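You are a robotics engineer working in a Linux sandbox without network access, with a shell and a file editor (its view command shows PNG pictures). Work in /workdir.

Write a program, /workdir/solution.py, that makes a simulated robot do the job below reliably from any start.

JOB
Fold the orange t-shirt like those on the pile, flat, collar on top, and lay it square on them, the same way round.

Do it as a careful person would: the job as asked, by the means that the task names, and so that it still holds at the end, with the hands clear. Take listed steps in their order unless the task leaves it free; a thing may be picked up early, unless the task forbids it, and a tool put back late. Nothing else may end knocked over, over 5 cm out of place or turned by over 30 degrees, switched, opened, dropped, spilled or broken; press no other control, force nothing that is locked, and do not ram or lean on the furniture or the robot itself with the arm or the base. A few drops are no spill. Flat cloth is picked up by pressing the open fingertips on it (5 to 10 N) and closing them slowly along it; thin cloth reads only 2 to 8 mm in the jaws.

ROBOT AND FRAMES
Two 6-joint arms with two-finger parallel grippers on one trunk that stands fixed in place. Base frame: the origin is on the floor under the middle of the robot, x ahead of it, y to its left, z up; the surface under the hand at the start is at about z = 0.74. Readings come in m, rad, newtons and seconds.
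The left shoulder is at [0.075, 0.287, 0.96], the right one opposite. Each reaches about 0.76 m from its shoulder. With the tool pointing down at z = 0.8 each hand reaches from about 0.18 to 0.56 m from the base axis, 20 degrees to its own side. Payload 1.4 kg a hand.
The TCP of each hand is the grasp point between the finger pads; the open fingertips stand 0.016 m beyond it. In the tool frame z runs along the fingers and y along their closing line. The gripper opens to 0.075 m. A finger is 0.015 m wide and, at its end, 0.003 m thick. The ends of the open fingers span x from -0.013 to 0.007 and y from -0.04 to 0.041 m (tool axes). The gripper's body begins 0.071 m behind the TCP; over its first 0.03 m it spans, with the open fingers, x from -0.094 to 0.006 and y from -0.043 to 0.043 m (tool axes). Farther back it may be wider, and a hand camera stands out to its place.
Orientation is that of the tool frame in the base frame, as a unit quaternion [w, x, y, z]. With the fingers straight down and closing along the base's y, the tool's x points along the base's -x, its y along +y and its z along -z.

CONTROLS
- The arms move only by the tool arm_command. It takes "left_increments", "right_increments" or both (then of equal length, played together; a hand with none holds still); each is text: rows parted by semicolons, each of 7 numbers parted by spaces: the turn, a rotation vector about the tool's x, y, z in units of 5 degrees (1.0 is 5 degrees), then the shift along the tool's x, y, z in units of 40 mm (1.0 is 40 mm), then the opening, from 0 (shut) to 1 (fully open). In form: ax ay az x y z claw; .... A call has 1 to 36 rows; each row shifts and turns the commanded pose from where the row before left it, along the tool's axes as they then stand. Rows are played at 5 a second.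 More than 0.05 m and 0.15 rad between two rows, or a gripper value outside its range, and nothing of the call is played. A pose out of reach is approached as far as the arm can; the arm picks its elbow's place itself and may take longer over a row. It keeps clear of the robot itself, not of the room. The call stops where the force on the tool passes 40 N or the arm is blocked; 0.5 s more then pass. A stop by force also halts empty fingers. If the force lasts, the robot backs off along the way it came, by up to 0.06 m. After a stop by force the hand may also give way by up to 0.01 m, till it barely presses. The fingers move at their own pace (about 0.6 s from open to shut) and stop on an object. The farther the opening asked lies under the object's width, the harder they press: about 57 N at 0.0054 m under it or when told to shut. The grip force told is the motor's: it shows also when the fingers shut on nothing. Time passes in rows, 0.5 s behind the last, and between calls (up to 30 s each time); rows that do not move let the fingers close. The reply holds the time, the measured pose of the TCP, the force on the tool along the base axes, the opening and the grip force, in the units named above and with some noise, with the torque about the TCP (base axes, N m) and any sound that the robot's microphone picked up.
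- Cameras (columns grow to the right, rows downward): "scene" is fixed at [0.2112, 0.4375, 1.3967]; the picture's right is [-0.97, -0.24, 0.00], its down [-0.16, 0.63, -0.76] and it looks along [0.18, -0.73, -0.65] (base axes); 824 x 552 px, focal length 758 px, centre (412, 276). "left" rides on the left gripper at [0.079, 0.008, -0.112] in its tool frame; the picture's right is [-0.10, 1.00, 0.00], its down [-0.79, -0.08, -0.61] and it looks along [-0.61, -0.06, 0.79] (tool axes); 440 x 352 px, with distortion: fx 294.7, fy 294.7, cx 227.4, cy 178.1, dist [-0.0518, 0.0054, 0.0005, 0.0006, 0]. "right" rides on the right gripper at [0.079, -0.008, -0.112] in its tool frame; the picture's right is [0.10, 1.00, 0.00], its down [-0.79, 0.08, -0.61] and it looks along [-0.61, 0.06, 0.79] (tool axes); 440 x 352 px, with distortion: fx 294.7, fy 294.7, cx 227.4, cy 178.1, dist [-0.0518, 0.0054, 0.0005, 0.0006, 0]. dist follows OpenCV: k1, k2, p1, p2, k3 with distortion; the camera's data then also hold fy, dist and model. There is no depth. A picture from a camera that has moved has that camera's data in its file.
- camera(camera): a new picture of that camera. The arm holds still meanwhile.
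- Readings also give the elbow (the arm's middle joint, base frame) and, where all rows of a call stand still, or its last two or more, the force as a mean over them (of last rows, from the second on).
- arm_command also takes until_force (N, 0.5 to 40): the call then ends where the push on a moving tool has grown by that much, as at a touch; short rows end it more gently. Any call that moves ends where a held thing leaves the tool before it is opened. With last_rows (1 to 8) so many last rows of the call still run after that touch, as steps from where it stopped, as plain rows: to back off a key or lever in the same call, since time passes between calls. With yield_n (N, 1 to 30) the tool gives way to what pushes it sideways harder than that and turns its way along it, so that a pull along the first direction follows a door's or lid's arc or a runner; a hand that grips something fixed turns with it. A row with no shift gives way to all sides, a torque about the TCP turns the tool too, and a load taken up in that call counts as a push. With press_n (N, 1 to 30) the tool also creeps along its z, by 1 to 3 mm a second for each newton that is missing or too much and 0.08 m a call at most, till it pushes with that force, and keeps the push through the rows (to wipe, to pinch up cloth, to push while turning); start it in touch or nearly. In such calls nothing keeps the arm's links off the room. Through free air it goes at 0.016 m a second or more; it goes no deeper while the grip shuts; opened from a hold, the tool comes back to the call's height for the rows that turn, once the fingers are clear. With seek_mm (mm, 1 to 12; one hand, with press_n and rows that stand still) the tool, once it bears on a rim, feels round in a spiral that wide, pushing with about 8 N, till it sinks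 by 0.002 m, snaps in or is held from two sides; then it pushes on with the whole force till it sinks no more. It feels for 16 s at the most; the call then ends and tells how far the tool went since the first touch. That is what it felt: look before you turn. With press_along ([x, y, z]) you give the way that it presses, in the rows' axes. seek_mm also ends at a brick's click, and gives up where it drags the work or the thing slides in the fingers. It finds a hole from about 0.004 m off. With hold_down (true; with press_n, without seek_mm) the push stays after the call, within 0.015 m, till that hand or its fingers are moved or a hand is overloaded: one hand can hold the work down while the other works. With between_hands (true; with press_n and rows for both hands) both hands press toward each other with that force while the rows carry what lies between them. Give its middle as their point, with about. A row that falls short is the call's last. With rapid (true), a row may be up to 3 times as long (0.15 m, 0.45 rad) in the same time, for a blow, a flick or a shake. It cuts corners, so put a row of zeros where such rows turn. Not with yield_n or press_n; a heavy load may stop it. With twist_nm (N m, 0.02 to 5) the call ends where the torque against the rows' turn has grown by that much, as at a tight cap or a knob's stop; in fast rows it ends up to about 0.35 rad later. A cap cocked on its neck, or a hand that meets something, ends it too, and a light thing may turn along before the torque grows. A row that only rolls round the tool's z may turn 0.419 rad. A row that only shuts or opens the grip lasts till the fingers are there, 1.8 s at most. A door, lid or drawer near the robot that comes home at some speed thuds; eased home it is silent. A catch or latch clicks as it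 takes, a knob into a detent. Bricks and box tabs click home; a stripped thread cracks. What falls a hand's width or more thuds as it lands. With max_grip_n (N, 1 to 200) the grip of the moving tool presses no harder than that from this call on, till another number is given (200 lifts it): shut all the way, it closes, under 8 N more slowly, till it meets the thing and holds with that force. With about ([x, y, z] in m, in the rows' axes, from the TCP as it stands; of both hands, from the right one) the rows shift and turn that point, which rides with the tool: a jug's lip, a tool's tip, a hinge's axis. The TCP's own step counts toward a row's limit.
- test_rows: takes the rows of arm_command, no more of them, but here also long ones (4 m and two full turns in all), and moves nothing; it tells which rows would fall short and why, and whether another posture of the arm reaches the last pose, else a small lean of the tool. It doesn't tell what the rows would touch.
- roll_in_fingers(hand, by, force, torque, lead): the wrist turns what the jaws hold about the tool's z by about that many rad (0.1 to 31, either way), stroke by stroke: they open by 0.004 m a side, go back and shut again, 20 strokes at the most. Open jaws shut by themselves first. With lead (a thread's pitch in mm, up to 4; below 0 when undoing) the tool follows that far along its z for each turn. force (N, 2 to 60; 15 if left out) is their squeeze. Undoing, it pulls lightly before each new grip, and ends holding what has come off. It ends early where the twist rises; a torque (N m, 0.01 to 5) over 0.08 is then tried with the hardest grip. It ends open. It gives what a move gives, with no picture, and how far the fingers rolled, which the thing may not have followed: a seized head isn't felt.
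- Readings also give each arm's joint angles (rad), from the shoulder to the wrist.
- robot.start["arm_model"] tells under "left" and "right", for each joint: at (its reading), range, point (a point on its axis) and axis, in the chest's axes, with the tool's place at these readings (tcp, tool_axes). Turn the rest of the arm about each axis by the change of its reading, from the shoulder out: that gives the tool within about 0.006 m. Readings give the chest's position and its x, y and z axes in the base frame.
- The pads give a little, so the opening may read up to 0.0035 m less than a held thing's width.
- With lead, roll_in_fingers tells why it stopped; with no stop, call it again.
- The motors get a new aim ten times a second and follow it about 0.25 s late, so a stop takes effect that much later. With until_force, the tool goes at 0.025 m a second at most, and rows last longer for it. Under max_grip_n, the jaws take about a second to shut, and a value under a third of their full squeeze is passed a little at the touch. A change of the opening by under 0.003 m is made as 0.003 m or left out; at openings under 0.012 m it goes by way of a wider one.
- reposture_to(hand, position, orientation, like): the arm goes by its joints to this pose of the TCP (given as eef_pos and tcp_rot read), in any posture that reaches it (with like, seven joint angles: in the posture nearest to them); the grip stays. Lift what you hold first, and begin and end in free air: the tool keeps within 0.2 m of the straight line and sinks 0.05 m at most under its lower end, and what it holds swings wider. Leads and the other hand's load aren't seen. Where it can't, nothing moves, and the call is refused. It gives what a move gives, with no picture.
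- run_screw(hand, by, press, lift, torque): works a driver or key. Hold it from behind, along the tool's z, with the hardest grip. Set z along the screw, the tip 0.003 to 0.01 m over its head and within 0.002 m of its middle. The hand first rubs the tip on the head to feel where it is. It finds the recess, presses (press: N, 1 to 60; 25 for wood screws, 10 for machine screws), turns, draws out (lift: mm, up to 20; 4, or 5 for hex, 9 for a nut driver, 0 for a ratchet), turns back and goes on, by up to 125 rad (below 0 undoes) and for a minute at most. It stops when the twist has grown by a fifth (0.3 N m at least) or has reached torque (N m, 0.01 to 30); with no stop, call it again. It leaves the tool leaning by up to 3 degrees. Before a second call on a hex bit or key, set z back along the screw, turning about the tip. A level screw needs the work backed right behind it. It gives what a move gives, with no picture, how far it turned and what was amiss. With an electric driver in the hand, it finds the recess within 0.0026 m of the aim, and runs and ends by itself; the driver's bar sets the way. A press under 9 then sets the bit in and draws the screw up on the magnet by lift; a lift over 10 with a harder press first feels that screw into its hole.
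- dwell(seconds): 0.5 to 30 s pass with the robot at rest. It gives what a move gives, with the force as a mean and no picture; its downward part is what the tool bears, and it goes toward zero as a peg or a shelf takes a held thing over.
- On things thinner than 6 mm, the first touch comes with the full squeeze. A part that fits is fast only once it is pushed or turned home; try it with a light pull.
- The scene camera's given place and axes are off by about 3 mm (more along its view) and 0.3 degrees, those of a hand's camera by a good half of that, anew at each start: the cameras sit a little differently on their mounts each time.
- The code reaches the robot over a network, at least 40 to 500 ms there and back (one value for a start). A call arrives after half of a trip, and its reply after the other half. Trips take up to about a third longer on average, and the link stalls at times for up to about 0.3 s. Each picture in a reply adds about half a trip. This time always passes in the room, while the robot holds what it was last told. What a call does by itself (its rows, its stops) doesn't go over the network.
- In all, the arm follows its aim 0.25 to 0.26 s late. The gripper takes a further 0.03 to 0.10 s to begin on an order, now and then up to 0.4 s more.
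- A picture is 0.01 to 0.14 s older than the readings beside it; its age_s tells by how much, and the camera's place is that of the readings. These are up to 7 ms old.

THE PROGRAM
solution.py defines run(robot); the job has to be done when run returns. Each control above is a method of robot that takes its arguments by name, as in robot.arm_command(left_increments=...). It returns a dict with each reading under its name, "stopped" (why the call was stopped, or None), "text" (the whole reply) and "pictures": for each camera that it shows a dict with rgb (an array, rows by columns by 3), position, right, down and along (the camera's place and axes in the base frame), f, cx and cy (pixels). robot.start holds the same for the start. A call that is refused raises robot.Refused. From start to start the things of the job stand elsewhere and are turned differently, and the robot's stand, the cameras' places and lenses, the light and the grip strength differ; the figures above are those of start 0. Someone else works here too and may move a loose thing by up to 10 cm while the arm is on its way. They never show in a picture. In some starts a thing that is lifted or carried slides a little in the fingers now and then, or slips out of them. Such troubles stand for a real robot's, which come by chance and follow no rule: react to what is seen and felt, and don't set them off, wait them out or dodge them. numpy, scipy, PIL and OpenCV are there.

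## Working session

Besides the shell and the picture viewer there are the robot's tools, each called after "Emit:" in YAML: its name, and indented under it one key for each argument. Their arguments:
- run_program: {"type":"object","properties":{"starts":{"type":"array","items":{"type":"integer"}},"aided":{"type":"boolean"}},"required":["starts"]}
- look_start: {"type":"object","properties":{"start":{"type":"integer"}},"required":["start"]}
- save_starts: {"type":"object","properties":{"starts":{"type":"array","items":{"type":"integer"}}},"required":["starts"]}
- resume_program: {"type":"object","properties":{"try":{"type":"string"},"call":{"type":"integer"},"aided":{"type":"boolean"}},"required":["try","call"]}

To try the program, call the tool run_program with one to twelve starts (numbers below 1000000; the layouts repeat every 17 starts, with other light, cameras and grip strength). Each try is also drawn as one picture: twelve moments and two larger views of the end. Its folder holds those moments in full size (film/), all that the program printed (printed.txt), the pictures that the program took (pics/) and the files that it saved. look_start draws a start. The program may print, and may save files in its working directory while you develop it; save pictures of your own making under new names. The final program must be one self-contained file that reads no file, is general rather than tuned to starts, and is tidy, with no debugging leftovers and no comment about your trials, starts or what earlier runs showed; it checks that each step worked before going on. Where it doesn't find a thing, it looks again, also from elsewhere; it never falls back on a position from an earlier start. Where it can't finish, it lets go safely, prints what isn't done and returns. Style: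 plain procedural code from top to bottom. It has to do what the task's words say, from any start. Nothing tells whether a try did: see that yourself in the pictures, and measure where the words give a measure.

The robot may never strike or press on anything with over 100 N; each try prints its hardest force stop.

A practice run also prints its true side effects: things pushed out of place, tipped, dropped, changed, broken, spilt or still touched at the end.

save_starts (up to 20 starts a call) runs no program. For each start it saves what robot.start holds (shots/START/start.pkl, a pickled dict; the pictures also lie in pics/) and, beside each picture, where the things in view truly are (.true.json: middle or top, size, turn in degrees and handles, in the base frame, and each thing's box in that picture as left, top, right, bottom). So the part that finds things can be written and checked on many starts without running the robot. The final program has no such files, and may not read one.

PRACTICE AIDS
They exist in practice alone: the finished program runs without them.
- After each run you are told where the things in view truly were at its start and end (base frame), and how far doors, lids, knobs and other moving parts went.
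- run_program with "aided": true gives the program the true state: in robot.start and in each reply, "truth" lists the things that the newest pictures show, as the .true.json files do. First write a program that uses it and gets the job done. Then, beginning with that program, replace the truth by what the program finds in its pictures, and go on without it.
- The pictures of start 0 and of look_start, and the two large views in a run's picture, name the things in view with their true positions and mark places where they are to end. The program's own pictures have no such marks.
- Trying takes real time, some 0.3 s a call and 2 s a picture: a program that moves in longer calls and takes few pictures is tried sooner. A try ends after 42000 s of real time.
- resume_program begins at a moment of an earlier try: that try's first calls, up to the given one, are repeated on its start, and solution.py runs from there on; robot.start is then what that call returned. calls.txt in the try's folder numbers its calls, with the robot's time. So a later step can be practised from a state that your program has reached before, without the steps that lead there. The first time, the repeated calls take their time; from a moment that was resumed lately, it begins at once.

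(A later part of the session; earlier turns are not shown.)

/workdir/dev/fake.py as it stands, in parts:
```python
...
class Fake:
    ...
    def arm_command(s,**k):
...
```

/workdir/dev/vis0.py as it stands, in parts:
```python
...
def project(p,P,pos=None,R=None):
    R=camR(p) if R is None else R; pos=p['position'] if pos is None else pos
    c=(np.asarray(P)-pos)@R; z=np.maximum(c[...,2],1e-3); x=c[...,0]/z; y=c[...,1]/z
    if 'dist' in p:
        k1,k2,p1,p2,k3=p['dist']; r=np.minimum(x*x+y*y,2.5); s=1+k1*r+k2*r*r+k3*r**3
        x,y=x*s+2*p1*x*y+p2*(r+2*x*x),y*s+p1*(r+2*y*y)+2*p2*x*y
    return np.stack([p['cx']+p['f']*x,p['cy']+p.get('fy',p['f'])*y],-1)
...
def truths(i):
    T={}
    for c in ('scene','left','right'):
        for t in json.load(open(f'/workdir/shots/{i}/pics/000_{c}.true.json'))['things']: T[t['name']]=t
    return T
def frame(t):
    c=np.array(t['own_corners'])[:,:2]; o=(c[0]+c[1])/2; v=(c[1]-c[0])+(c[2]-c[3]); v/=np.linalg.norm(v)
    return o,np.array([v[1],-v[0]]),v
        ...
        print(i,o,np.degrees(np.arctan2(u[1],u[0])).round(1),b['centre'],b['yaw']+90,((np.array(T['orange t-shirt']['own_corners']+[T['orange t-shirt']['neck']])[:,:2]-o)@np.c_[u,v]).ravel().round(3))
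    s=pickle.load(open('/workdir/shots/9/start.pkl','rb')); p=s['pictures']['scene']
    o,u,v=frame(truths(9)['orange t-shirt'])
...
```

```bash
cd /workdir; grep "x of row" runs/006_start7/printed.txt | cut -c1-330; cd dev; python3 -c "
from vis0 import *
for i in range(17):
    T=truths(i); print(i,[(k[:12],t['centre'][2],t.get('top_z'),t.get('size')) for k,t in T.items()])
print(json.dumps(truths(15),indent=0)[:1800].replace('\n',' '))
import pickle
L=pickle.load(open('../runs/007_start15/log.pkl','rb')); print(L[-1][1]['truth'])
"
```

```text
(-0.15, 0.742, 0, 0, 0) x of row k = 0.29-0.008*(k-2) left hand would fall short: row 18, 19, 20, 21, 22, 23, 24, 25, 26, 27, 28, 29 (row 18: the arm would meet the robot's body; short by 0.012 m and 0.0 rad; no clear posture reaches the last pose from here)
(0.1, 0.742, 0, 0, 0) x of row k = 0.29-0.008*(k-2) left hand would fall short: row 17, 18, 19, 20, 21, 22, 23, 24, 25, 26, 27, 28, 29 (row 17: the arm would meet the robot's body; short by 0.004 m and 0.0 rad; no clear posture reaches the last pose from here)
(0.1, 0.742, 0, 15, 180) x of row k = 0.29-0.008*(k-2) left hand would fall short: row 19, 20, 21, 22, 23, 24, 25, 26, 27, 28, 29 (row 19: the arm would meet the robot's body; short by 0.007 m and 0.0 rad; no clear posture reaches the last pose from here)
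(0.1, 0.742, 0, 30, 180) x of row k = 0.29-0.008*(k-2) left hand would fall short: row 21, 22, 23, 24, 25, 26, 27, 28, 29 (row 21: the arm would meet the robot's body; short by 0.01 m and 0.0 rad; no clear posture reaches the last pose from here)
(0.1, 0.742, 0, 25, 0) x of row k = 0.29-0.008*(k-2) left hand would fall short: row 2, 3, 4, 5, 6, 7, 8, 9, 10, 11, 12, 13, 14, 15, 16, 17, 18, 19, 20, 21, 22, 23, 24, 25, 26, 27, 28, 29 (row 2: the arm would meet the robot's body; short by 0.032 m and 0.087 rad; no clear posture reaches the last pose from here
(-0.15, 0.742, -45, 0, 0) x of row k = 0.29-0.008*(k-2) left hand would fall short: row 2, 3, 12, 13, 14, 15, 16, 17, 18, 19, 20, 21, 22, 23, 24, 25, 26, 27, 28, 29 (row 2: the arm can't take that pose from this posture; short by 0.01 m and 0.017 rad; no clear posture reaches the last pose from here)
(-0.15, 0.742, -90, 0, 0) x of row k = 0.29-0.008*(k-2) left hand would fall short: row 2, 3, 11, 12, 13, 14, 15, 16, 17, 18, 19, 20, 21, 22, 23, 24, 25, 26, 27, 28, 29 (row 2: the arm can't take that pose from this posture; short by 0.008 m and 0.017 rad; no clear posture reaches the last pose from here)
(-0.15, 0.742, -90, 30, -90) x of row k = 0.29-0.008*(k-2) left hand would fall short: row 11, 12, 13, 14, 15, 16, 17, 18, 19, 20, 21, 22, 23, 24, 25, 26, 27, 28, 29 (row 11: the arm would meet the robot's body; short by 0.009 m and 0.0 rad; no clear posture reaches the last pose from here)
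(-0.15, 0.742, -170, 0, 0) x of row k = 0.29-0.008*(k-2) left hand would fall short: row 6, 7, 8, 9, 10, 11, 12, 13, 14, 15, 16, 17, 18, 19, 20, 21, 22, 23, 24, 25, 26, 27, 28, 29 (row 6: the arm would meet the robot's body; short by 0.007 m and 0.0 rad; no clear posture reaches the last pose from here)
(0.1, 0.742, -90, 0, 0) x of row k = 0.29-0.008*(k-2) left hand would fall short: row 11, 12, 13, 14, 15, 16, 17, 18, 19, 20, 21, 22, 23, 24, 25, 26, 27, 28, 29 (row 11: the arm would meet the robot's body; short by 0.011 m and 0.0 rad; no clear posture reaches the last pose from here)
(0.1, 0.8, 0, 0, 0) x of row k = 0.29-0.008*(k-2) left hand would fall short: row 17, 18, 19, 20, 21, 22, 23, 24, 25, 26, 27, 28, 29 (row 17: the arm would meet the robot's body; short by 0.003 m and 0.0 rad; no clear posture reaches the last pose from here)
(0.1, 0.85, 0, 0, 0) x of row k = 0.29-0.008*(k-2) left hand would fall short: row 17, 18, 19, 20, 21, 22, 23, 24, 25, 26, 27, 28, 29 (row 17: the arm would meet the robot's body; short by 0.003 m and 0.0 rad; no clear posture reaches the last pose from here)
(0.1, 0.9, 0, 0, 0) x of row k = 0.29-0.008*(k-2) every row is in reach
(0.1, 0.95, 0, 20, 0) x of row k = 0.29-0.008*(k-2) every row is in reach
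(0.1, 0.742, 0, 45, -90) x of row k = 0.29-0.008*(k-2) left hand would fall short: row 5, 6, 7, 8, 9, 10, 11, 12, 13, 14, 15, 16, 17, 18, 19, 20, 21, 22, 23, 24, 25, 26, 27, 28, 29 (row 5: the arm would meet the robot's body; short by 0.005 m and 0.0 rad; no clear posture reaches the last pose from here)
(0.1, 0.742, -45, 0, 0) x of row k = 0.29-0.008*(k-2) left hand would fall short: row 12, 13, 14, 15, 16, 17, 18, 19, 20, 21, 22, 23, 24, 25, 26, 27, 28, 29 (row 12: the arm would meet the robot's body; short by 0.006 m and 0.0 rad; no clear posture reaches the last pose from here)
0 [('orange t-shi', 0.742, 0.748, None), ('folded blue ', 0.771, None, [0.215, 0.244, 0.021]), ('folded grey ', 0.75, None, [0.215, 0.244, 0.021])]
1 [('orange t-shi', 0.742, 0.747, None), ('folded blue ', 0.771, None, [0.215, 0.244, 0.021]), ('folded grey ', 0.75, None, [0.215, 0.244, 0.021])]
2 [('orange t-shi', 0.742, 0.747, None), ('folded blue ', 0.771, None, [0.215, 0.244, 0.021]), ('folded grey ', 0.75, None, [0.215, 0.244, 0.021])]
3 [('orange t-shi', 0.742, 0.748, None), ('folded blue ', 0.771, None, [0.215, 0.244, 0.021]), ('folded grey ', 0.75, None, [0.215, 0.244, 0.021])]
4 [('orange t-shi', 0.742, 0.748, None)]
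5 [('orange t-shi', 0.742, 0.747, None), ('folded blue ', 0.771, None, [0.215, 0.244, 0.021]), ('folded grey ', 0.75, None, [0.215, 0.244, 0.021])]
6 [('orange t-shi', 0.742, 0.748, None), ('folded blue ', 0.771, None, [0.215, 0.244, 0.021])]
7 [('orange t-shi', 0.742, 0.747, None), ('folded blue ', 0.771, None, [0.215, 0.244, 0.021]), ('folded grey ', 0.75, None, [0.215, 0.244, 0.021])]
8 [('orange t-shi', 0.742, 0.747, None), ('folded blue ', 0.771, None, [0.215, 0.244, 0.021]), ('folded grey ', 0.75, None, [0.215, 0.244, 0.021])]
9 [('orange t-shi', 0.742, 0.748, None), ('folded blue ', 0.771, None, [0.215, 0.244, 0.021]), ('folded grey ', 0.75, None, [0.215, 0.244, 0.021])]
10 [('orange t-shi', 0.742, 0.748, None), ('folded blue ', 0.771, None, [0.215, 0.244, 0.021]), ('folded grey ', 0.75, None, [0.215, 0.244, 0.021])]
11 [('orange t-shi', 0.742, 0.748, None), ('folded blue ', 0.771, None, [0.215, 0.244, 0.021]), ('folded grey ', 0.75, None, [0.215, 0.244, 0.021])]
12 [('orange t-shi', 0.742, 0.748, None), ('folded blue ', 0.771, None, [0.215, 0.244, 0.021]), ('folded grey ', 0.75, None, [0.215, 0.244, 0.021])]
13 [('orange t-shi', 0.742, 0.747, None), ('folded blue ', 0.771, None, [0.215, 0.244, 0.021]), ('folded grey ', 0.75, None, [0.215, 0.244, 0.021])]
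14 [('orange t-shi', 0.742, 0.747, None), ('folded blue ', 0.771, None, [0.215, 0.244, 0.021]), ('folded grey ', 0.75, None, [0.215, 0.244, 0.021])]
15 [('orange t-shi', 0.742, 0.748, None), ('folded blue ', 0.771, None, [0.215, 0.244, 0.021]), ('folded grey ', 0.75, None, [0.215, 0.244, 0.021])]
16 [('orange t-shi', 0.742, 0.747, None), ('folded blue ', 0.771, None, [0.215, 0.244, 0.021]), ('folded grey ', 0.75, None, [0.215, 0.244, 0.021])]
{ "orange t-shirt": { "name": "orange t-shirt", "centre": [ 0.493, -0.005, 0.742 ], "corners": [ [ 0.231, -0.184, 0.742 ], [ 0.616, -0.282, 0.743 ], [ 0.624, 0.267, 0.743 ], [ 0.236, 0.181, 0.743 ] ], "top_z": 0.748, "own_corners": [ [ 0.231, -0.184, 0.742 ], [ 0.236, 0.181, 0.743 ], [ 0.624, 0.267, 0.743 ], [ 0.616, -0.282, 0.743 ] ], "lies_open": 1.0, "neck": [ 0.717, -0.009, 0.742 ], "box": [ 144, -9, 460, 279 ] }, "folded blue t-shirt": { "name": "folded blue t-shirt", "centre": [ 0.515, 0.451, 0.771 ], "size": [ 0.215, 0.244, 0.021 ], "yaw": -72.0, "tilt": 0, "foot_top_z": [ 0.761, 0.781 ] }, "folded grey t-shirt": { "name": "folded grey t-shirt", "centre": [ 0.517, 0.458, 0.75 ], "size": [ 0.215, 0.244, 0.021 ], "yaw": -74.0, "tilt": 0, "foot_top_z": [ 0.738, 0.762 ] } }
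[{'name': 'orange t-shirt', 'centre': [0.486, -0.013, 0.747], 'corners': [[0.689, -0.131, 0.744], [0.706, 0.077, 0.751], [0.234, 0.116, 0.752], [0.233, -0.11, 0.742]], 'top_z': 0.774, 'own_corners': [[0.236, -0.059, 0.757], [0.234, 0.093, 0.748], [0.604, -0.013, 0.752], [0.603, -0.014, 0.774]], 'lies_open': 0.59, 'neck': [0.708, -0.016, 0.742]}, {'name': 'folded blue t-shirt', 'centre': [0.515, 0.451, 0.771], 'size': [0.215, 0.244, 0.021], 'yaw': -72.0, 'tilt': 0, 'foot_top_z': [0.761, 0.781]}, {'name': 'folded grey t-shirt', 'centre': [0.517, 0.458, 0.75], 'size': [0.215, 0.244, 0.021], 'yaw': -74.0, 'tilt': 0, 'foot_top_z': [0.738, 0.762]}]
```

```bash
mkdir -p /workdir/dev/src; cd /workdir/dev/src; cat > a_arm.py <<'EOF'
import cv2
import numpy as np
from scipy.spatial.transform import Rotation

HANDS = ("left", "right")
SIDE = {"left": 1, "right": -1}
OTHER = {"left": "right", "right": "left"}
TABLE = 0.74
OPEN = 0.075
UP = np.array([0.0, 0.0, 1.0])

state = {}


class Trouble(Exception):
    """A step has failed; the text tells what is not done."""


# ---------------------------------------------------------------- geometry

def turn(vector):
    return Rotation.from_rotvec(vector).as_matrix()


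def heading(degrees):
    return np.array([np.cos(np.radians(degrees)), np.sin(np.radians(degrees)), 0.0])


def bearing(vector):
    return np.degrees(np.arctan2(vector[1], vector[0]))


def unit(vector):
    return vector / (np.linalg.norm(vector, axis=-1, keepdims=True) + 1e-12)


def tool(yaw, tilt=0.0, toward=None):
    """Fingers down and closing across the heading yaw; their tips lean by tilt toward a heading."""
    axis = heading((yaw if toward is None else toward) - 90)
    return turn(np.radians(tilt) * axis) @ turn(np.radians(yaw) * UP) @ np.diag([-1.0, 1.0, -1.0])


def blend(a, b, share):
    return a @ turn(share * Rotation.from_matrix(a.T @ b).as_rotvec())


# ---------------------------------------------------------------- the arms' build

UPPER_ARM, FOREARM, FOREARM_BEND = 0.264, 0.2523, 0.2409
WRIST, HAND_LENGTH, HAND_OFFSET = 0.074, 0.1664, 0.0439
# Points of the hand (tool axes) with the room that they need sideways and below.
HAND_POINTS = np.array([[x, y, z, 0.004, 0.004] for x in (-0.094, 0.01) for y in (-0.06, 0.06) for z in (-0.071, -0.1)]
                       + [[0.079, 0, -0.112, 0.028, 0.017], [-0.044, 0, -0.166, 0.05, 0.05],
                          [-0.044, 0, -0.24, 0.05, 0.05], [0.007, 0, 0.016, 0.002, -0.02]])
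STAND_FRONT, STAND_TOP = 0.165, 0.853


def shoulder(hand):
    return np.array([0.06, 0.3 * SIDE[hand], 0.96])


def joints(hand, position, axes):
    """Joint angles for tool poses, and how far the elbow has to stretch."""
    x, y, z = axes[..., 0], axes[..., 1], axes[..., 2]
    wrist = position - HAND_LENGTH * z - HAND_OFFSET * x - shoulder(hand)
    swing = np.arctan2(wrist[..., 1], wrist[..., 0])
    c, s = np.cos(swing), np.sin(swing)
    pitch = np.arctan2(-z[..., 2], z[..., 0] * c + z[..., 1] * s)
    yaw = np.arcsin(np.clip(z[..., 1] * c - z[..., 0] * s, -1, 1))
    back = np.stack([np.sin(pitch) * c, np.sin(pitch) * s, np.cos(pitch)], -1)
    roll = np.arctan2((y * back).sum(-1), -(x * back).sum(-1))
    out = np.hypot(wrist[..., 0], wrist[..., 1]) - 0.02 - WRIST * np.cos(pitch)
    high = wrist[..., 2] + WRIST * np.sin(pitch)
    stretch = np.hypot(out, high)
    span, rise = np.clip(stretch, 0.05, UPPER_ARM + FOREARM - 1e-6), np.arctan2(high, out)
    upper = rise + np.arccos(np.clip((UPPER_ARM ** 2 + span ** 2 - FOREARM ** 2) / (2 * UPPER_ARM * span), -1, 1))
    fore = rise - np.arccos(np.clip((FOREARM ** 2 + span ** 2 - UPPER_ARM ** 2) / (2 * FOREARM * span), -1, 1))
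    fore = fore - FOREARM_BEND
    return np.stack([swing, np.pi / 2 - upper, upper - fore, pitch + fore, yaw, roll], -1), stretch


def tool_pose(hand, angles):
    """Tool poses for joint angles."""
    swing, lift, elbow, pitch, yaw, roll = (angles[..., k, None] for k in range(6))
    out = np.cos(swing) * [1, 0, 0] + np.sin(swing) * [0, 1, 0]
    across = np.cross(UP, out)
    upper = np.pi / 2 - lift
    fore = upper - elbow
    links = [np.cos(a) * out + np.sin(a) * UP for a in (upper, fore + FOREARM_BEND, fore - pitch)]
    wrist = shoulder(hand) + 0.02 * out + UPPER_ARM * links[0] + FOREARM * links[1] + WRIST * links[2]
    back = np.cross(links[2], across)
    z = np.cos(yaw) * links[2] + np.sin(yaw) * across
    x = -np.cos(roll) * back + np.sin(roll) * np.cross(back, z)
    return wrist + HAND_LENGTH * z + HAND_OFFSET * x, np.stack([x, np.cross(z, x), z], -1)


def shifted(hand, position, axes, offsets):
    """The pose that results when the joints stand off by these angles."""
    angles = joints(hand, position, axes)[0]
    (p0, r0), (p1, r1) = tool_pose(hand, angles), tool_pose(hand, angles + offsets)
    return position + p1 - p0, r1 @ np.swapaxes(r0, -1, -2) @ axes


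def within_reach(hand, position, axes, floor=TABLE + 0.008):
    """Whether true poses are reached with the hand clear of the stand and the table."""
    angles, stretch = joints(hand, position, axes)
    angles = angles - state["offsets"][hand]
    good = (stretch > 0.14) & (stretch < 0.506) & (angles[..., 1] > -1.2)
    good &= (np.abs(angles[..., 3:]) < [1.5, 1.45, 2.0]).all(-1)
    position, axes = tool_pose(hand, angles)
    points = position[..., None, :] + np.einsum("...ij,kj->...ki", axes, HAND_POINTS[:, :3])
    front, bottom = points[..., 0] - HAND_POINTS[:, 3], points[..., 2] - HAND_POINTS[:, 4]
    return good & (((front > STAND_FRONT) | (bottom > STAND_TOP)) & (bottom > floor)).all(-1)


def tcp_for(tip, axes, gap=0.0):
    """The TCP that puts the middle between the fingertips over tip, their lowest corner at its height."""
    corners = np.array([[x, y, 0.016] for x in (-0.013, 0.007) for y in (-gap / 2 - 0.002, gap / 2 + 0.002)])
    lever = axes @ np.array([-0.003, 0, 0.016])
    lever[..., 2] = (axes[..., 2, :] @ corners.T).min(-1)
    return tip - lever


def tip_of(pose):
    return pose[0] - tcp_for(np.zeros(3), pose[1], pose[2])


LEANS = np.stack(np.meshgrid(*[np.arange(-72, 73, 4.0)] * 3), -1).reshape(-1, 3)
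LEANS = turn(np.radians(LEANS[np.argsort((LEANS ** 2).sum(1), kind="stable")][:24000]))


def pose_near(hand, tip, axes, gap=0.0):
    """The reachable pose with the fingertips at tip that is turned least from axes."""
    for part in (slice(0, 1), slice(1, 500), slice(500, 4000), slice(4000, None)):
        choices = LEANS[part] @ axes
        places = tcp_for(tip, choices, gap)
        good = np.flatnonzero(within_reach(hand, places, choices))
        if len(good):
            return places[good[0]], choices[good[0]], gap
    raise Trouble(f"the {hand} hand does not reach {np.round(tip, 2)}")


# ---------------------------------------------------------------- moving

def read_pose(hand):
    w, x, y, z = state["reply"][hand + "_tcp_rot"]
    return np.array(state["reply"][hand + "_eef_pos"]), Rotation.from_quat([x, y, z, w]).as_matrix()


def gap_of(hand):
    return state["reply"][hand + "_finger_gap"]


def true_pose(hand):
    position, axes = shifted(hand, *read_pose(hand), state["offsets"][hand])
    return position + state["local"][hand], axes, gap_of(hand)


def to_command(hand, pose):
    position, axes = shifted(hand, pose[0] - state["local"][hand], pose[1], -state["offsets"][hand])
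    return position + state["push"][hand], axes, pose[2]


def aim_of(hand):
    """The true pose that the hand was last sent to."""
    position, axes, gap = state["command"][hand]
    position, axes = shifted(hand, position - state["push"][hand], axes, state["offsets"][hand])
    return position + state["local"][hand], axes, gap


def rows_between(a, b, step):
    angle = Rotation.from_matrix(a[1].T @ b[1]).magnitude()
    return max(1, int(np.ceil(max(np.linalg.norm(b[0] - a[0]) / step, angle / 0.145) - 0.02)))


def move(paths, step=0.04, **options):
    """Lead the hands through their lists of true poses (TCP, axes, gap), in step with each other."""
    length = max(len(path) for path in paths.values())
    poses = {hand: [state["command"][hand]] for hand in paths}
    for k in range(length):
        goals = {hand: to_command(hand, path[min(k, len(path) - 1)]) for hand, path in paths.items()}
        count = max(rows_between(poses[hand][-1], goals[hand], step) for hand in paths)
        for hand, b in goals.items():
            a = poses[hand][-1]
            poses[hand] += [(a[0] + (b[0] - a[0]) * f, blend(a[1], b[1], f), a[2] + (b[2] - a[2]) * f)
                            for f in np.arange(1, count + 1) / count]
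    for first in range(0, len(next(iter(poses.values()))) - 1, 36):
        rows = {}
        for hand in paths:
            part = poses[hand][first:first + 37]
            rows[hand + "_increments"] = ";".join(row_text(a, b) for a, b in zip(part, part[1:]))
            state["command"][hand] = part[-1]
        reply = state["reply"] = state["robot"].arm_command(**rows, **options)
        if reply["stopped"] or "out of reach" in reply["text"]:
            for hand in paths:
                state["command"][hand] = (*read_pose(hand), state["command"][hand][2])
            return False
    return True


def row_text(a, b):
    angles = np.degrees(Rotation.from_matrix(a[1].T @ b[1]).as_rotvec()) / 5
    shift = a[1].T @ (b[0] - a[0]) / 0.04
    return " ".join(f"{value:.5f}" for value in (*angles, *shift, np.clip(b[2] / OPEN, 0, 1)))


def travel(goals):
    """Take empty hands to these poses by evenly turning joints, no lower than where they begin or end."""
    paths = {}
    for hand, goal in goals.items():
        state["local"][hand], state["push"][hand] = np.zeros(3), np.zeros(3)
        start = aim_of(hand)
        a, b = joints(hand, *start[:2])[0], joints(hand, *goal[:2])[0]
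        positions, axes = tool_pose(hand, a + (b - a) * np.linspace(0, 1, 121)[1:-1, None])
        lowest = min(start[0][2], goal[0][2])
        paths[hand] = [start] + [(np.maximum(p, [-1, -1, lowest]), r, goal[2]) for p, r in zip(positions, axes)] + [goal]
    keep = [0]
    for k in range(1, 120):
        if any(rows_between(path[keep[-1]], path[k + 1], 0.045) > 1 for path in paths.values()):
            keep.append(k)
    return move({hand: [path[k] for k in keep[1:] + [120]] for hand, path in paths.items()}, 0.048)


def parked(hand):
    return np.array([0.3, 0.45 * SIDE[hand], 0.95]), tool(20 * SIDE[hand], 15), OPEN


def begin(robot):
    state.update(robot=robot, reply=robot.start, offsets={}, local={}, push={}, command={})
    for hand in HANDS:
        state["offsets"][hand] = np.zeros(6)
        state["local"][hand], state["push"][hand] = np.zeros(3), np.zeros(3)
        state["command"][hand] = (*read_pose(hand), min(gap_of(hand), OPEN))

EOF
cat > b_see.py <<'EOF'

# ---------------------------------------------------------------- seeing

# Half the outline of a t-shirt that lies flat: along it from the hem, and across from its middle.
HALF_SHIRT = [(0, 0.1825), (0.296, 0.1825), (0.279, 0.22), (0.378, 0.281), (0.387, 0.275), (0.455, 0.153),
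              (0.487, 0.07), (0.499, 0.057), (0.487, 0.03), (0.484, 0)]
SHIRT = np.array([(a, -b) for a, b in HALF_SHIRT] + HALF_SHIRT[-2::-1])[::-1]
CLOTH = TABLE + 0.003


def orthonormal(matrix):
    u, _, v = np.linalg.svd(matrix)
    return u @ v


def project(view, points, pose):
    local = (points - pose[0]) @ pose[1]
    depth = np.maximum(local[..., 2], 1e-3)
    x, y = local[..., 0] / depth, local[..., 1] / depth
    k1, k2, p1, p2, k3 = view["dist"]
    r = np.minimum(x * x + y * y, 2.5)
    radial = 1 + k1 * r + k2 * r ** 2 + k3 * r ** 3
    x, y = x * radial + 2 * p1 * x * y + p2 * (r + 2 * x * x), y * radial + p1 * (r + 2 * y * y) + 2 * p2 * x * y
    return np.stack([x, y], -1) * view["lens"].diagonal()[:2] + view["lens"][:2, 2]


def rays(view, pixels):
    flat = cv2.undistortPoints(pixels.astype(float).reshape(-1, 1, 2), view["lens"], view["dist"]).reshape(-1, 2)
    return np.c_[flat, np.ones(len(flat))]


def on_plane(directions, pose, height):
    """Where rays of a camera meet a level plane, and how far off that is."""
    directions = directions @ pose[1].T
    distance = (height - pose[0][2]) / np.minimum(directions[:, 2], -0.05)
    return (pose[0] + distance[:, None] * directions)[:, :2], distance


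def make_view(name, picture):
    """A picture with its lens, its camera's place as read, and the pixels that the own gripper hides."""
    axes = orthonormal(np.array([picture["right"], picture["down"], picture["along"]]).T)
    view = {"name": name, "rgb": picture["rgb"], "pose": (np.array(picture["position"]), axes),
            "lens": np.array([[picture["f"], 0, picture["cx"]], [0, picture.get("fy", picture["f"]), picture["cy"]],
                              [0, 0, 1.0]]),
            "dist": np.array(picture.get("dist", np.zeros(5)), float)}
    hidden = np.zeros(view["rgb"].shape[:2], np.uint8)
    if name in HANDS:
        position, axes = view["hand"] = read_pose(name)
        half = gap_of(name) / 2
        parts = [[[0.008, s * (half - 0.001), 0.018], [0.008, s * (half + 0.004), 0.018],
                  [-0.013, s * (half - 0.001), 0.018], [0.008, s * (half + 0.029), -0.066],
                  [0.008, s * (half - 0.001), -0.07], [-0.06, s * (half - 0.001), -0.06]] for s in (-1, 1)]
        parts.append([[x, y, z] for x in (0.008, -0.094) for y in (-0.062, 0.062) for z in (-0.064, -0.09)])
        for part in parts:
            corners = project(view, position + np.array(part) @ axes.T, view["pose"])
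            cv2.fillConvexPoly(hidden, cv2.convexHull(corners.astype(np.int32)), 1)
        hidden = cv2.dilate(hidden, np.ones((13, 13), np.uint8))
    hidden[:3], hidden[-3:], hidden[:, :3], hidden[:, -3:] = 1, 1, 1, 1
    view["hidden"] = hidden > 0
    return view


def take_view(name):
    return make_view(name, state["robot"].camera(camera=name)["pictures"][name])


def camera_pose(view, offsets=None, error=np.zeros(6)):
    """The camera's true place and axes; error turns and shifts it further, about the TCP for a hand."""
    position, axes = view["pose"]
    pivot, rotation, shift = position, turn(error[:3]), error[3:]
    if "hand" in view:
        pivot = view["hand"][0]
        place, tool_axes = shifted(view["name"], *view["hand"], (offsets or state["offsets"])[view["name"]])
        rotation, shift = rotation @ tool_axes @ view["hand"][1].T, shift + place - pivot
    return pivot + shift + rotation @ (position - pivot), rotation @ axes


def orange(rgb):
    red, green, blue = np.moveaxis(cv2.GaussianBlur(rgb, (0, 0), 0.8) + 4.0, -1, 0)
    return (red - green > 0.16 * (red + green)) & (red > 1.6 * blue)


def edges_of(view, mask, every=4):
    """Rays to points on the mask's outline that nothing hides, and rays to a step farther along it."""
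    mask = cv2.morphologyEx(mask.astype(np.uint8), cv2.MORPH_OPEN, np.ones((3, 3), np.uint8))
    lines = [c[:, 0] for c in cv2.findContours(mask, cv2.RETR_EXTERNAL, cv2.CHAIN_APPROX_NONE)[0]
             if cv2.contourArea(c) > 150]
    if not lines:
        return np.zeros((0, 3)), np.zeros((0, 3))
    pixels = np.vstack(lines)
    along = unit(np.vstack([np.roll(line, -4, 0) - np.roll(line, 4, 0) for line in lines]))
    chosen = np.flatnonzero(~view["hidden"][pixels[:, 1], pixels[:, 0]])[::every]
    if not len(chosen):
        return np.zeros((0, 3)), np.zeros((0, 3))
    return rays(view, pixels[chosen] + 0.5), rays(view, pixels[chosen] + 0.5 + along[chosen])


def placed(outline, frame):
    """An outline's points on the table for a frame (x, y, yaw in rad, scale)."""
    c, s = np.cos(frame[2]), np.sin(frame[2])
    return frame[:2] + frame[3] * np.asarray(outline) @ np.array([[c, s], [-s, c]])


def nearest_sides(points, along, outline):
    """For edge points, the nearest side of the outline that runs their way, and the distance to it."""
    sides = np.roll(outline, -1, 0) - outline
    offsets = points[:, None] - outline
    share = np.clip((offsets * sides).sum(-1) / (sides * sides).sum(-1), 0, 1)
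    distance = np.linalg.norm(offsets - share[..., None] * sides, axis=-1) + 0.2 * (along @ unit(sides).T > -0.75)
    return distance.argmin(1), distance.min(1)


def fit_edges(edge_sets, model, spread, height=CLOTH, reach=0.04):
    """Fit parameters, with these prior spreads about zero, so that the edges lie on an outline.

    model(x) gives the cameras' poses and the outline. Returns x and each edge point's distance from the outline.
    """
    x = np.zeros(len(spread))
    for tolerance in np.r_[np.geomspace(reach, 0.002, 8), 0.002, 0.002]:
        poses, outline = model(x)
        matches = []
        for (first, second), pose in zip(edge_sets, poses):
            points, distance = on_plane(first, pose, height)
            side, miss = nearest_sides(points, unit(on_plane(second, pose, height)[0] - points), outline)
            matches.append((side, miss, 1 / (1 + (miss / tolerance) ** 2) / (0.003 + 0.012 * distance)))

        def residuals(values):
            poses, outline = model(values)
            normals = unit(np.roll(outline, -1, 0) - outline) @ np.array([[0, -1], [1, 0]])
            parts = [((on_plane(edges[0], pose, height)[0] - outline[side]) * normals[side]).sum(1) * weight
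                     for edges, pose, (side, _, weight) in zip(edge_sets, poses, matches)]
            return np.concatenate(parts + [values / spread])

        now = residuals(x)
        slopes = np.stack([(residuals(x + 1e-5 * e) - now) / 1e-5 for e in np.eye(len(x))], 1)
        x = x - np.linalg.lstsq(slopes, now, rcond=None)[0]
    return x, [miss for _, miss, _ in matches]


def look_pose(hand, target, top=1.25):
    """A pose from which the hand's camera looks down on target from as high and as straight as it can."""
    mount = orthonormal(np.array([[-0.1 * SIDE[hand], 1, 0], [-0.79, -0.08 * SIDE[hand], -0.61],
                                  [-0.61, -0.06 * SIDE[hand], 0.79]]).T)
    yaw, height, back, aside = (a.ravel() for a in np.meshgrid(
        np.radians(np.arange(-150, 151, 15)), np.arange(top, 0.99, -0.03), np.arange(-0.1, 0.21, 0.05),
        np.arange(-0.18, 0.19, 0.06)))
    ahead = np.c_[np.cos(yaw), np.sin(yaw), 0 * yaw]
    camera = np.r_[target[:2], 0] + height[:, None] * UP - back[:, None] * ahead + aside[:, None] * np.cross(UP, ahead)
    along = unit(np.r_[target[:2], TABLE] + 0.16 * (height - TABLE)[:, None] * ahead - camera)
    down = unit(ahead - along * (ahead * along).sum(1, keepdims=True))
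    axes = np.stack([np.cross(down, along), down, along], -1) @ mount.T
    places = camera - axes @ np.array([0.079, 0.008 * SIDE[hand], -0.112])
    angles = joints(hand, places, axes)[0]
    good = within_reach(hand, places, axes) & (np.abs(angles[:, 3:]) < [1.42, 1.4, 1.93]).all(1)
    good &= (places[:, 0] > 0.2) & (places[:, 2] > 0.88)
    if not good.any():
        raise Trouble(f"the {hand} hand cannot look at {np.round(target, 2)}")
    best = np.where(good, height - 2 * (back ** 2 + aside ** 2) - 0.011 * np.abs(yaw), -9).argmax()
    return places[best], axes[best], OPEN


def look_at(hand, target, top=1.25):
    travel({hand: look_pose(hand, target, top)})
    return take_view(hand)


def fit_shirt(views, frame, calibrate):
    """Refine the flat shirt's frame; with calibrate, also learn how far the joints stand off their readings."""
    edge_sets = [edges_of(view, orange(view["rgb"]), 5) for view in views]
    spread = [0.05, 0.05, 0.2, 0.01] + 2 * [0.01, 0.015, 0.02, 0.05, 0.05, 0.05] * calibrate
    first = len(spread)
    for view in views:
        spread += [0.006] * 3 + [0.002 if "hand" in view else 0.003] * 3

    def offsets_of(x):
        return {"left": x[4:10], "right": x[10:16]} if calibrate else state["offsets"]

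    def model(x):
        poses = [camera_pose(view, offsets_of(x), error) for view, error in zip(views, x[first:].reshape(-1, 6))]
        return poses, placed(SHIRT, frame + x[:4])

    x, misses = fit_edges(edge_sets, model, np.array(spread))
    state["offsets"] = offsets_of(x)
    return frame + x[:4], misses

EOF
cd ..; cat > t6.py <<'EOF'
import pickle,time,sys
exec(open('src/a_arm.py').read()+open('src/b_see.py').read())
np.set_printoptions(precision=4, suppress=True, linewidth=160)
from vis0 import truths, frame as tframe
def load(run,tags):
    V=[]
    for tag,r in pickle.load(open(f'../runs/{run}/log.pkl','rb')):
        if 'left_eef_pos' in r: state['reply']=r
        for c,p in r['pictures'].items():
            if tag.startswith(tags): V.append(make_view(c,p))
    return V
state['offsets']={h:np.zeros(6) for h in HANDS}
V=load('006_start7',('cal','a_'))
o,u,v=tframe(truths(7)['orange t-shirt']); f0=np.r_[o,np.arctan2(u[1],u[0]),1]; print(f0)
for sel in (range(21),[0,1,2,11,12],[0,1,5,11,15],[1,5,11,15],[0,1,11],[0,1,5,8,11,15,18]):
    t=time.time(); f,m=fit_shirt([V[i] for i in sel],f0+[0.02,-0.02,0.05,0],True)
    print(f-f0,np.degrees(state['offsets']['left']).round(1),np.degrees(state['offsets']['right']).round(1),[round(float((k<0.004).mean()),2) for k in m][:7],round(time.time()-t,1))
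    print('   tips',[ (shifted(h,np.array(P),tool(0,t),state['offsets'][h])[0]-P).round(4)*1000 for h,P,t in (('left',[0.58,0.24,0.76],15),('left',[0.22,-0.17,0.76],0),('right',[0.58,-0.24,0.76],15),('right',[0.22,0.17,0.76],0))])
EOF
python3 t6.py
```

```text
[ 0.197  -0.028   0.0755  1.    ]
[-0.0073 -0.0047  0.0049 -0.0005] [ 0.5 -0.1  0.1  2.4 -1.  -1.6] [ 0.1  0.1  0.1  1.2 -0.6 -2.7] [0.97, 1.0, 0.96, 1.0, 0.97, 1.0, 0.98] 8.1
   tips [array([-10.2,   1.3,  -0.4]), array([-2.9,  8.3,  1.8]), array([-5.8, -3.1, -1.7]), array([-2. , -7.7, -1.2])]
[-0.0041 -0.0017 -0.0037  0.0016] [ 0.1 -0.1  0.   2.1 -0.6 -1.2] [ 0.1 -0.   0.   0.9 -0.8 -2.3] [0.93, 1.0, 1.0, 0.99, 1.0] 0.6
   tips [array([-8.9, -0.7,  0.2]), array([-4.2,  6.7,  1.9]), array([-3.7, -3.9, -0.1]), array([ 0. , -6.1, -0.1])]
[-0.0041 -0.0036  0.0032  0.0001] [ 0.2 -0.2  0.   2.2 -0.4 -1.7] [ 0.1  0.1  0.1  0.9 -0.8 -2.6] [1.0, 1.0, 1.0, 0.99, 1.0] 0.6
   tips [array([-9. ,  0. ,  0.7]), array([-3.3,  6.9,  2.3]), array([-4.5, -4.2, -1.3]), array([-0.2, -7. , -1.2])]
[-0.0049 -0.0044  0.0018 -0.0032] [ 0.1 -0.   0.1  2.1 -0.5 -1.8] [ 0.1  0.1  0.3  0.9 -0.8 -2.5] [1.0, 1.0, 0.99, 1.0] 0.5
   tips [array([-9.4, -0.9, -0.9]), array([-4.2,  6.8,  0.8]), array([-5.3, -4.3, -2.4]), array([-0.5, -7.7, -2.1])]
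[-0.0028 -0.0023 -0.0014  0.0006] [ 0.  -0.1  0.   2.1 -0.3 -1.2] [ 0.1 -0.   0.   0.9 -0.9 -2.5] [0.98, 1.0, 0.99] 0.2
   tips [array([-8.7, -0.6,  0.3]), array([-4. ,  6.6,  1.8]), array([-3.6, -4.2, -0.2]), array([ 0.2, -6.3, -0.2])]
[-0.0066 -0.0035 -0.001  -0.0002] [ 0.2 -0.   0.   2.3 -0.7 -1.4] [ 0.1  0.1  0.2  1.  -0.6 -2.4] [0.95, 1.0, 1.0, 0.99, 0.98, 1.0, 0.99] 1.1
   tips [array([-10.1,  -0.2,  -0.7]), array([-4.3,  7.7,  1.3]), array([-5.5, -2.9, -2.2]), array([-1.7, -7.2, -1.8])]
```

```bash
cd /workdir/dev/src; cat > dbg.py <<'EOF'

import time, pickle
np.set_printoptions(precision=4, suppress=True, linewidth=170)
LOG=[]; T0=time.time()
class Spy:
    def __init__(s,robot): s.r=robot; s.start=robot.start; s.Refused=robot.Refused; s.n=0
    def __getattr__(s,name):
        def call(**k):
            import sys
            r=getattr(s.r,name)(**k); s.n+=1
            f=sys._getframe(1); tags=[]
            while f and len(tags)<4 and f.f_code.co_name!='run': tags.append(f.f_code.co_name); f=f.f_back
            tag='<'.join(t for t in tags if t not in ('move','take_view'))
            LOG.append((tag,dict(r)))
            if name=='arm_command':
                for h in HANDS:
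                    if h+'_increments' in k:
                        c=state['command'][h]; p=np.array(r[h+'_eef_pos']); w,x,y,z=r[h+'_tcp_rot']; R=Rotation.from_quat([x,y,z,w]).as_matrix()
                        print(f"[{s.n}] {tag} t={r['t']:.1f} w={time.time()-T0:.0f} rows={k[h+'_increments'].count(';')+1} {h[0]} tip={tip_of((p,R,r[h+'_finger_gap']))} err={((p-c[0])*1000).round(1)} rot={np.degrees(Rotation.from_matrix(R@c[1].T).as_rotvec()).round(1)} F={r[h+'_ft_force']} gap={r[h+'_finger_gap']} gf={r[h+'_finger_force']}")
                extra=[l for l in r['text'].split('\n') if not l.startswith(('left_','right_','chest','t:','left j','right j'))]
                if extra: print('   !!',extra)
            else: print(f"[{s.n}] {tag} {name} {k} w={time.time()-T0:.0f}")
            return r
        return call
def dump(): pickle.dump(LOG,open('log.pkl','wb')); pickle.dump({k:v for k,v in state.items() if k not in('robot','reply')},open('state.pkl','wb'))
def truth(r=None):
    r=r or (LOG[-1][1] if LOG else state['reply'])
    return {t['name']:t for t in r.get('truth',[])}
def true_frame(t):
    c=np.array(t['own_corners'])[:,:2]; o=(c[0]+c[1])/2; v=(c[1]-c[0])+(c[2]-c[3]); return np.r_[o,np.arctan2(-v[0],v[1]),1]
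def run(robot):
    begin(Spy(robot))
    try: job()
    finally: dump()
EOF
cat > c_cloth.py <<'EOF'

# ---------------------------------------------------------------- handling cloth

PINCH_GAP = 0.042


def pinch_axes(hand, spot, inward, swing=30):
    """Tool axes for pinching an edge: the finger on spot closes with the other one, which stands outside the edge."""
    best = None
    for flip in (90, -90):
        for change in range(-swing, swing + 1, 3):
            yaw = bearing(inward) + flip + change
            across = heading(yaw - flip)
            for tilt in range(-24, 49, 3):
                cost = 1.5 * abs(change) + abs(tilt) + 0.05 * abs((yaw + 180) % 360 - 180)
                if best and cost >= best[0]:
                    continue
                axes = turn(np.radians(3) * np.cross(across, UP)) @ tool(yaw, tilt)
                tips = np.array([np.r_[spot - across[:2] * PINCH_GAP / 2, TABLE - 0.005],
                                 np.r_[spot - across[:2] * PINCH_GAP / 2, TABLE + 0.03], np.r_[spot, TABLE]])
                if within_reach(hand, tcp_for(tips, axes, PINCH_GAP), np.array([axes] * 3), TABLE - 0.002).all():
                    best = cost, axes, across
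    if not best:
        raise Trouble(f"the {hand} hand cannot pinch at {np.round(spot, 2)}")
    return {"hand": hand, "spot": np.array(spot), "axes": best[1], "across": best[2]}


def pinch_pose(grasp, height, gap=PINCH_GAP):
    tip = np.r_[grasp["spot"], height] - grasp["across"] * gap / 2
    return tcp_for(tip, grasp["axes"], gap), grasp["axes"], gap


def settle(hand, outline, height=CLOTH):
    """Hovering over an edge, see where the hand really is, and make up for what it trails its command."""
    view = take_view(hand)
    edges = edges_of(view, orange(view["rgb"]), 3)
    error, (miss,) = fit_edges([edges], lambda x: ([camera_pose(view, error=x)], outline),
                               np.array([0.008] * 3 + [0.004, 0.004, 0.001]), height, 0.015)
    state["local"][hand] = error[3:]
    state["push"][hand] = state["command"][hand][0] - read_pose(hand)[0]
    print("   settle", hand, np.degrees(error[:3]).round(1), (error[3:] * 1000).round(1), (miss < 0.003).sum(), len(miss))


def pinch(grasps, surface=TABLE, press=0.006):
    """Press the open fingertips down, and shut them with the inner one staying where it is."""
    paths = {}
    for grasp in grasps:
        low = surface - press
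        paths[grasp["hand"]] = ([pinch_pose(grasp, z) for z in (surface + 0.01, surface + 0.001, low, low)]
                                + [pinch_pose(grasp, low, gap) for gap in np.linspace(PINCH_GAP, 0, 7)[1:]])
    move(paths)
    for hand in paths:
        state["push"][hand] = np.zeros(3)


def fold_side(side, frame, half_width):
    far, near = HANDS if side > 0 else HANDS[::-1]
    yaw = np.degrees(frame[2])
    inward = heading(yaw - 90 * side)
    held = {near: (0.016, 0.162), far: (0.372, 0.256)}
    outline = placed(SHIRT, frame)

    def point(along, across):
        return placed([along, side * across], frame)

    grasps = {hand: pinch_axes(hand, point(*held[hand]), inward) for hand in held}
    waiting = pose_near(far, np.r_[point(0.33, 0.4), 0.86], tool(yaw, 25), PINCH_GAP)
    above = pose_near(near, tip_of(pinch_pose(grasps[near], 0.81)), grasps[near]["axes"], PINCH_GAP)
    travel({far: waiting, near: above})
    move({near: [pinch_pose(grasps[near], TABLE + 0.028)]})
    settle(near, outline)
    pinch([grasps[near]])
    take_view(near)

    def arc(hand, share, gap=0.0, onward=0.0, lift=0.0):
        along, across = held[hand]
        radius, angle = across - half_width - 0.0025, np.pi * share
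        landing = 0.012 if hand == near else 0.014 + 0.006 * (side < 0)
        height = TABLE + 0.006 + (landing - 0.006) * share + (0.9 if hand == near else 0.8) * radius * np.sin(angle)
        tip = np.r_[point(along, across - radius * (1 - np.cos(angle)) - onward), height + lift]
        axes = grasps[hand]["axes"] if hand == far else tool(yaw, min(42, 20 + 45 * share), yaw + 90 * side)
        return pose_near(hand, tip, axes, gap)

    above = pose_near(far, tip_of(pinch_pose(grasps[far], 0.81)), grasps[far]["axes"], PINCH_GAP)
    move({near: [arc(near, 0.17), arc(near, 0.33)], far: [waiting, waiting, above, pinch_pose(grasps[far], TABLE + 0.028)]})
    settle(far, outline)
    pinch([grasps[far]])
    take_view(far)
    move({hand: [arc(hand, f if hand == far else max(f, 0.33)) for f in np.linspace(0, 1, 9)[1:]] for hand in held}, 0.035)
    take_view("scene")
    move({hand: [arc(hand, 1, 0.014), arc(hand, 1, 0.014), arc(hand, 1, 0.014, 0.015, 0.002), arc(hand, 1, 0.014, 0.032, 0.004),
                 arc(hand, 1, 0.014, 0.04, 0.03), arc(hand, 1, 0.014, 0.04, 0.08)] for hand in held})

EOF
cat > x1.py <<'EOF'
def job():
    frame=true_frame(truth()['orange t-shirt']); print(frame)
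    travel({h:parked(h) for h in HANDS})
    views=[take_view('scene')]
    for h in HANDS:
        views.append(look_at(h,placed([0.22,0],frame)))
        travel({h:(np.array([0.27,0.07*SIDE[h],0.96]),tool(0),OPEN)}); views.append(take_view(h))
        travel({h:parked(h)})
    frame,miss=fit_shirt(views,frame,True); state['frame']=frame
    print(frame,{h:np.degrees(o).round(1) for h,o in state['offsets'].items()},[round(float((k<0.004).mean()),2) for k in miss])
    for side in (1,-1):
        fold_side(side,frame,0.1075)
        travel({h:parked(h) for h in HANDS}); take_view('scene')
        look_at('right',placed([0.22,0],frame)); travel({'right':parked('right')})
EOF
cd ..; cat > mk.sh <<'EOF'
#!/bin/sh
cd /workdir/dev/src; cat a_arm.py b_see.py c_cloth.py dbg.py "$@" > /workdir/solution.py
EOF
chmod +x mk.sh; ./mk.sh x1.py
cat > fake.py <<'EOF'
# dry run: a stand-in robot that follows commands exactly and draws the flat shirt, to catch crashes and bad rows
import sys,pickle,runpy,numpy as np,cv2
from scipy.spatial.transform import Rotation as Rot
sys.path.insert(0,'/workdir/dev'); from vis0 import truths,project,frame; from camerr import OUT
def RR(q): return Rot.from_quat([*q[1:],q[0]]).as_matrix()
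class Fake:
    Refused=RuntimeError
    def __init__(s,i):
        s.start=pickle.load(open(f'/workdir/shots/{i}/start.pkl','rb')); s.T=truths(i); s.start['truth']=list(s.T.values()); s.r=dict(s.start); s.r['text']='t: 0'; s.r['pictures']={}
    def arm_command(s,**k):
        r=dict(s.r); r['stopped']=None; n=0
        for h in ('left','right'):
            if h+'_increments' not in k: continue
            p=np.array(r[h+'_eef_pos']); q=r[h+'_tcp_rot']; R=Rot.from_quat([*q[1:],q[0]]); rows=k[h+'_increments'].split(';'); n=len(rows); assert n<=36
            for row in rows:
                a=np.array(row.split(),float); assert np.linalg.norm(a[:3])*np.radians(5)<0.1501 and np.linalg.norm(a[3:6])*0.04<0.0501 and 0<=a[6]<=1,(h,row)
                p=p+R.apply(a[3:6]*0.04); R=R*Rot.from_rotvec(np.radians(a[:3]*5))
            q=R.as_quat(); r[h+'_eef_pos']=list(p); r[h+'_tcp_rot']=[q[3],*q[:3]]; r[h+'_finger_gap']=max(0.004,a[6]*0.075)
        r['t']+=0.2*n+0.7; s.r=r; return r
    def camera(s,camera):
        p=dict(s.start['pictures'][camera])
        if camera!='scene':
            P0,R0,P1,R1=np.array(s.start[camera+'_eef_pos']),RR(s.start[camera+'_tcp_rot']),np.array(s.r[camera+'_eef_pos']),RR(s.r[camera+'_tcp_rot']); Q=R1@R0.T
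            p['position']=P1+Q@(p['position']-P0)
            for k in ('right','down','along'): p[k]=Q@p[k]
        o,u,v=frame(s.T['orange t-shirt']); O=np.vstack([np.linspace(a,b,20) for a,b in zip(OUT,np.roll(OUT,-1,0))]); W=np.c_[o+O@np.array([u,v]),np.full(len(O),0.743)]
        im=np.full(p['rgb'].shape,140,'u1'); cv2.fillPoly(im,[np.clip(project(p,W),-5000,5000).astype('i4')],(220,120,60)); p['rgb']=im
        return {'pictures':{camera:p},'truth':s.start['truth']}
if __name__=='__main__':
    runpy.run_path('/workdir/solution.py')['run'](Fake(int(sys.argv[1])))
EOF
python3 fake.py 15 | cut -c1-150
```

```text
[ 0.2335 -0.0015 -0.0142  1.    ]
[1] travel<job t=2.3 w=0 rows=8 l tip=[0.3066 0.4524 0.9327] err=[-0.  0.  0.] rot=[-0.  0.  0.] F=[-1.3, 0.4, 0.5] gap=0.075 gf=0.0
[1] travel<job t=2.3 w=0 rows=8 r tip=[ 0.3066 -0.4524  0.9327] err=[0. 0. 0.] rot=[-0. -0.  0.] F=[-0.3, 0.0, -0.4] gap=0.075 gf=0.0
[2] job camera {'camera': 'scene'} w=0
[3] travel<look_at<job t=5.2 w=0 rows=11 l tip=[0.3738 0.0276 1.0901] err=[0. 0. 0.] rot=[0. 0. 0.] F=[-1.3, 0.4, 0.5] gap=0.075 gf=0.0
[4] look_at<job camera {'camera': 'left'} w=0
[5] travel<job t=8.1 w=0 rows=11 l tip=[0.273 0.07  0.944] err=[0. 0. 0.] rot=[0. 0. 0.] F=[-1.3, 0.4, 0.5] gap=0.075 gf=0.0
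[6] job camera {'camera': 'left'} w=0
[7] travel<job t=10.8 w=0 rows=10 l tip=[0.3066 0.4524 0.9327] err=[0. 0. 0.] rot=[-0.  0.  0.] F=[-1.3, 0.4, 0.5] gap=0.075 gf=0.0
[8] travel<look_at<job t=13.7 w=0 rows=11 r tip=[ 0.3738 -0.0368  1.0901] err=[ 0. -0.  0.] rot=[ 0. -0. -0.] F=[-0.3, 0.0, -0.4] gap=0.075 gf=0.0
[9] look_at<job camera {'camera': 'right'} w=0
[10] travel<job t=16.6 w=0 rows=11 r tip=[ 0.273 -0.07   0.944] err=[-0. -0.  0.] rot=[ 0. -0. -0.] F=[-0.3, 0.0, -0.4] gap=0.075 gf=0.0
[11] job camera {'camera': 'right'} w=0
[12] travel<job t=19.3 w=0 rows=10 r tip=[ 0.3066 -0.4524  0.9327] err=[-0. -0. -0.] rot=[ 0. -0. -0.] F=[-0.3, 0.0, -0.4] gap=0.075 gf=0.0
[ 0.2335 -0.0017 -0.0137  0.9995] {'left': array([ 0.,  0.,  0., -0., -0., -0.]), 'right': array([-0.,  0.,  0., -0., -0.,  0.])} [1.0, 0.99, 1.0, 0.9Traceback (most recent call last):
  File "/workdir/dev/fake.py", line 30, in <module>
    runpy.run_path('/workdir/solution.py')['run'](Fake(int(sys.argv[1])))
    ~~~~~~~~~~~~~~~~~~~~~~~~~~~~~~~~~~~~~~~~~~~~~^^^^^^^^^^^^^^^^^^^^^^^^
  File "/workdir/solution.py", line 545, in run
    try: job()
         ~~~^^
  File "/workdir/solution.py", line 558, in job
    fold_side(side,frame,0.1075)
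    ~~~~~~~~~^^^^^^^^^^^^^^^^^^^
  File "/workdir/solution.py", line 485, in fold_side
    grasps = {hand: pinch_axes(hand, point(*held[hand]), inward) for hand in held}
                    ~~~~~~~~~~^^^^^^^^^^^^^^^^^^^^^^^^^^^^^^^^^^
  File "/workdir/solution.py", line 443, in pinch_axes
    raise Trouble(f"the {hand} hand cannot pinch at {np.round(spot, 2)}")
<run_path>.Trouble: the right hand cannot pinch at [0.25 0.16]
```

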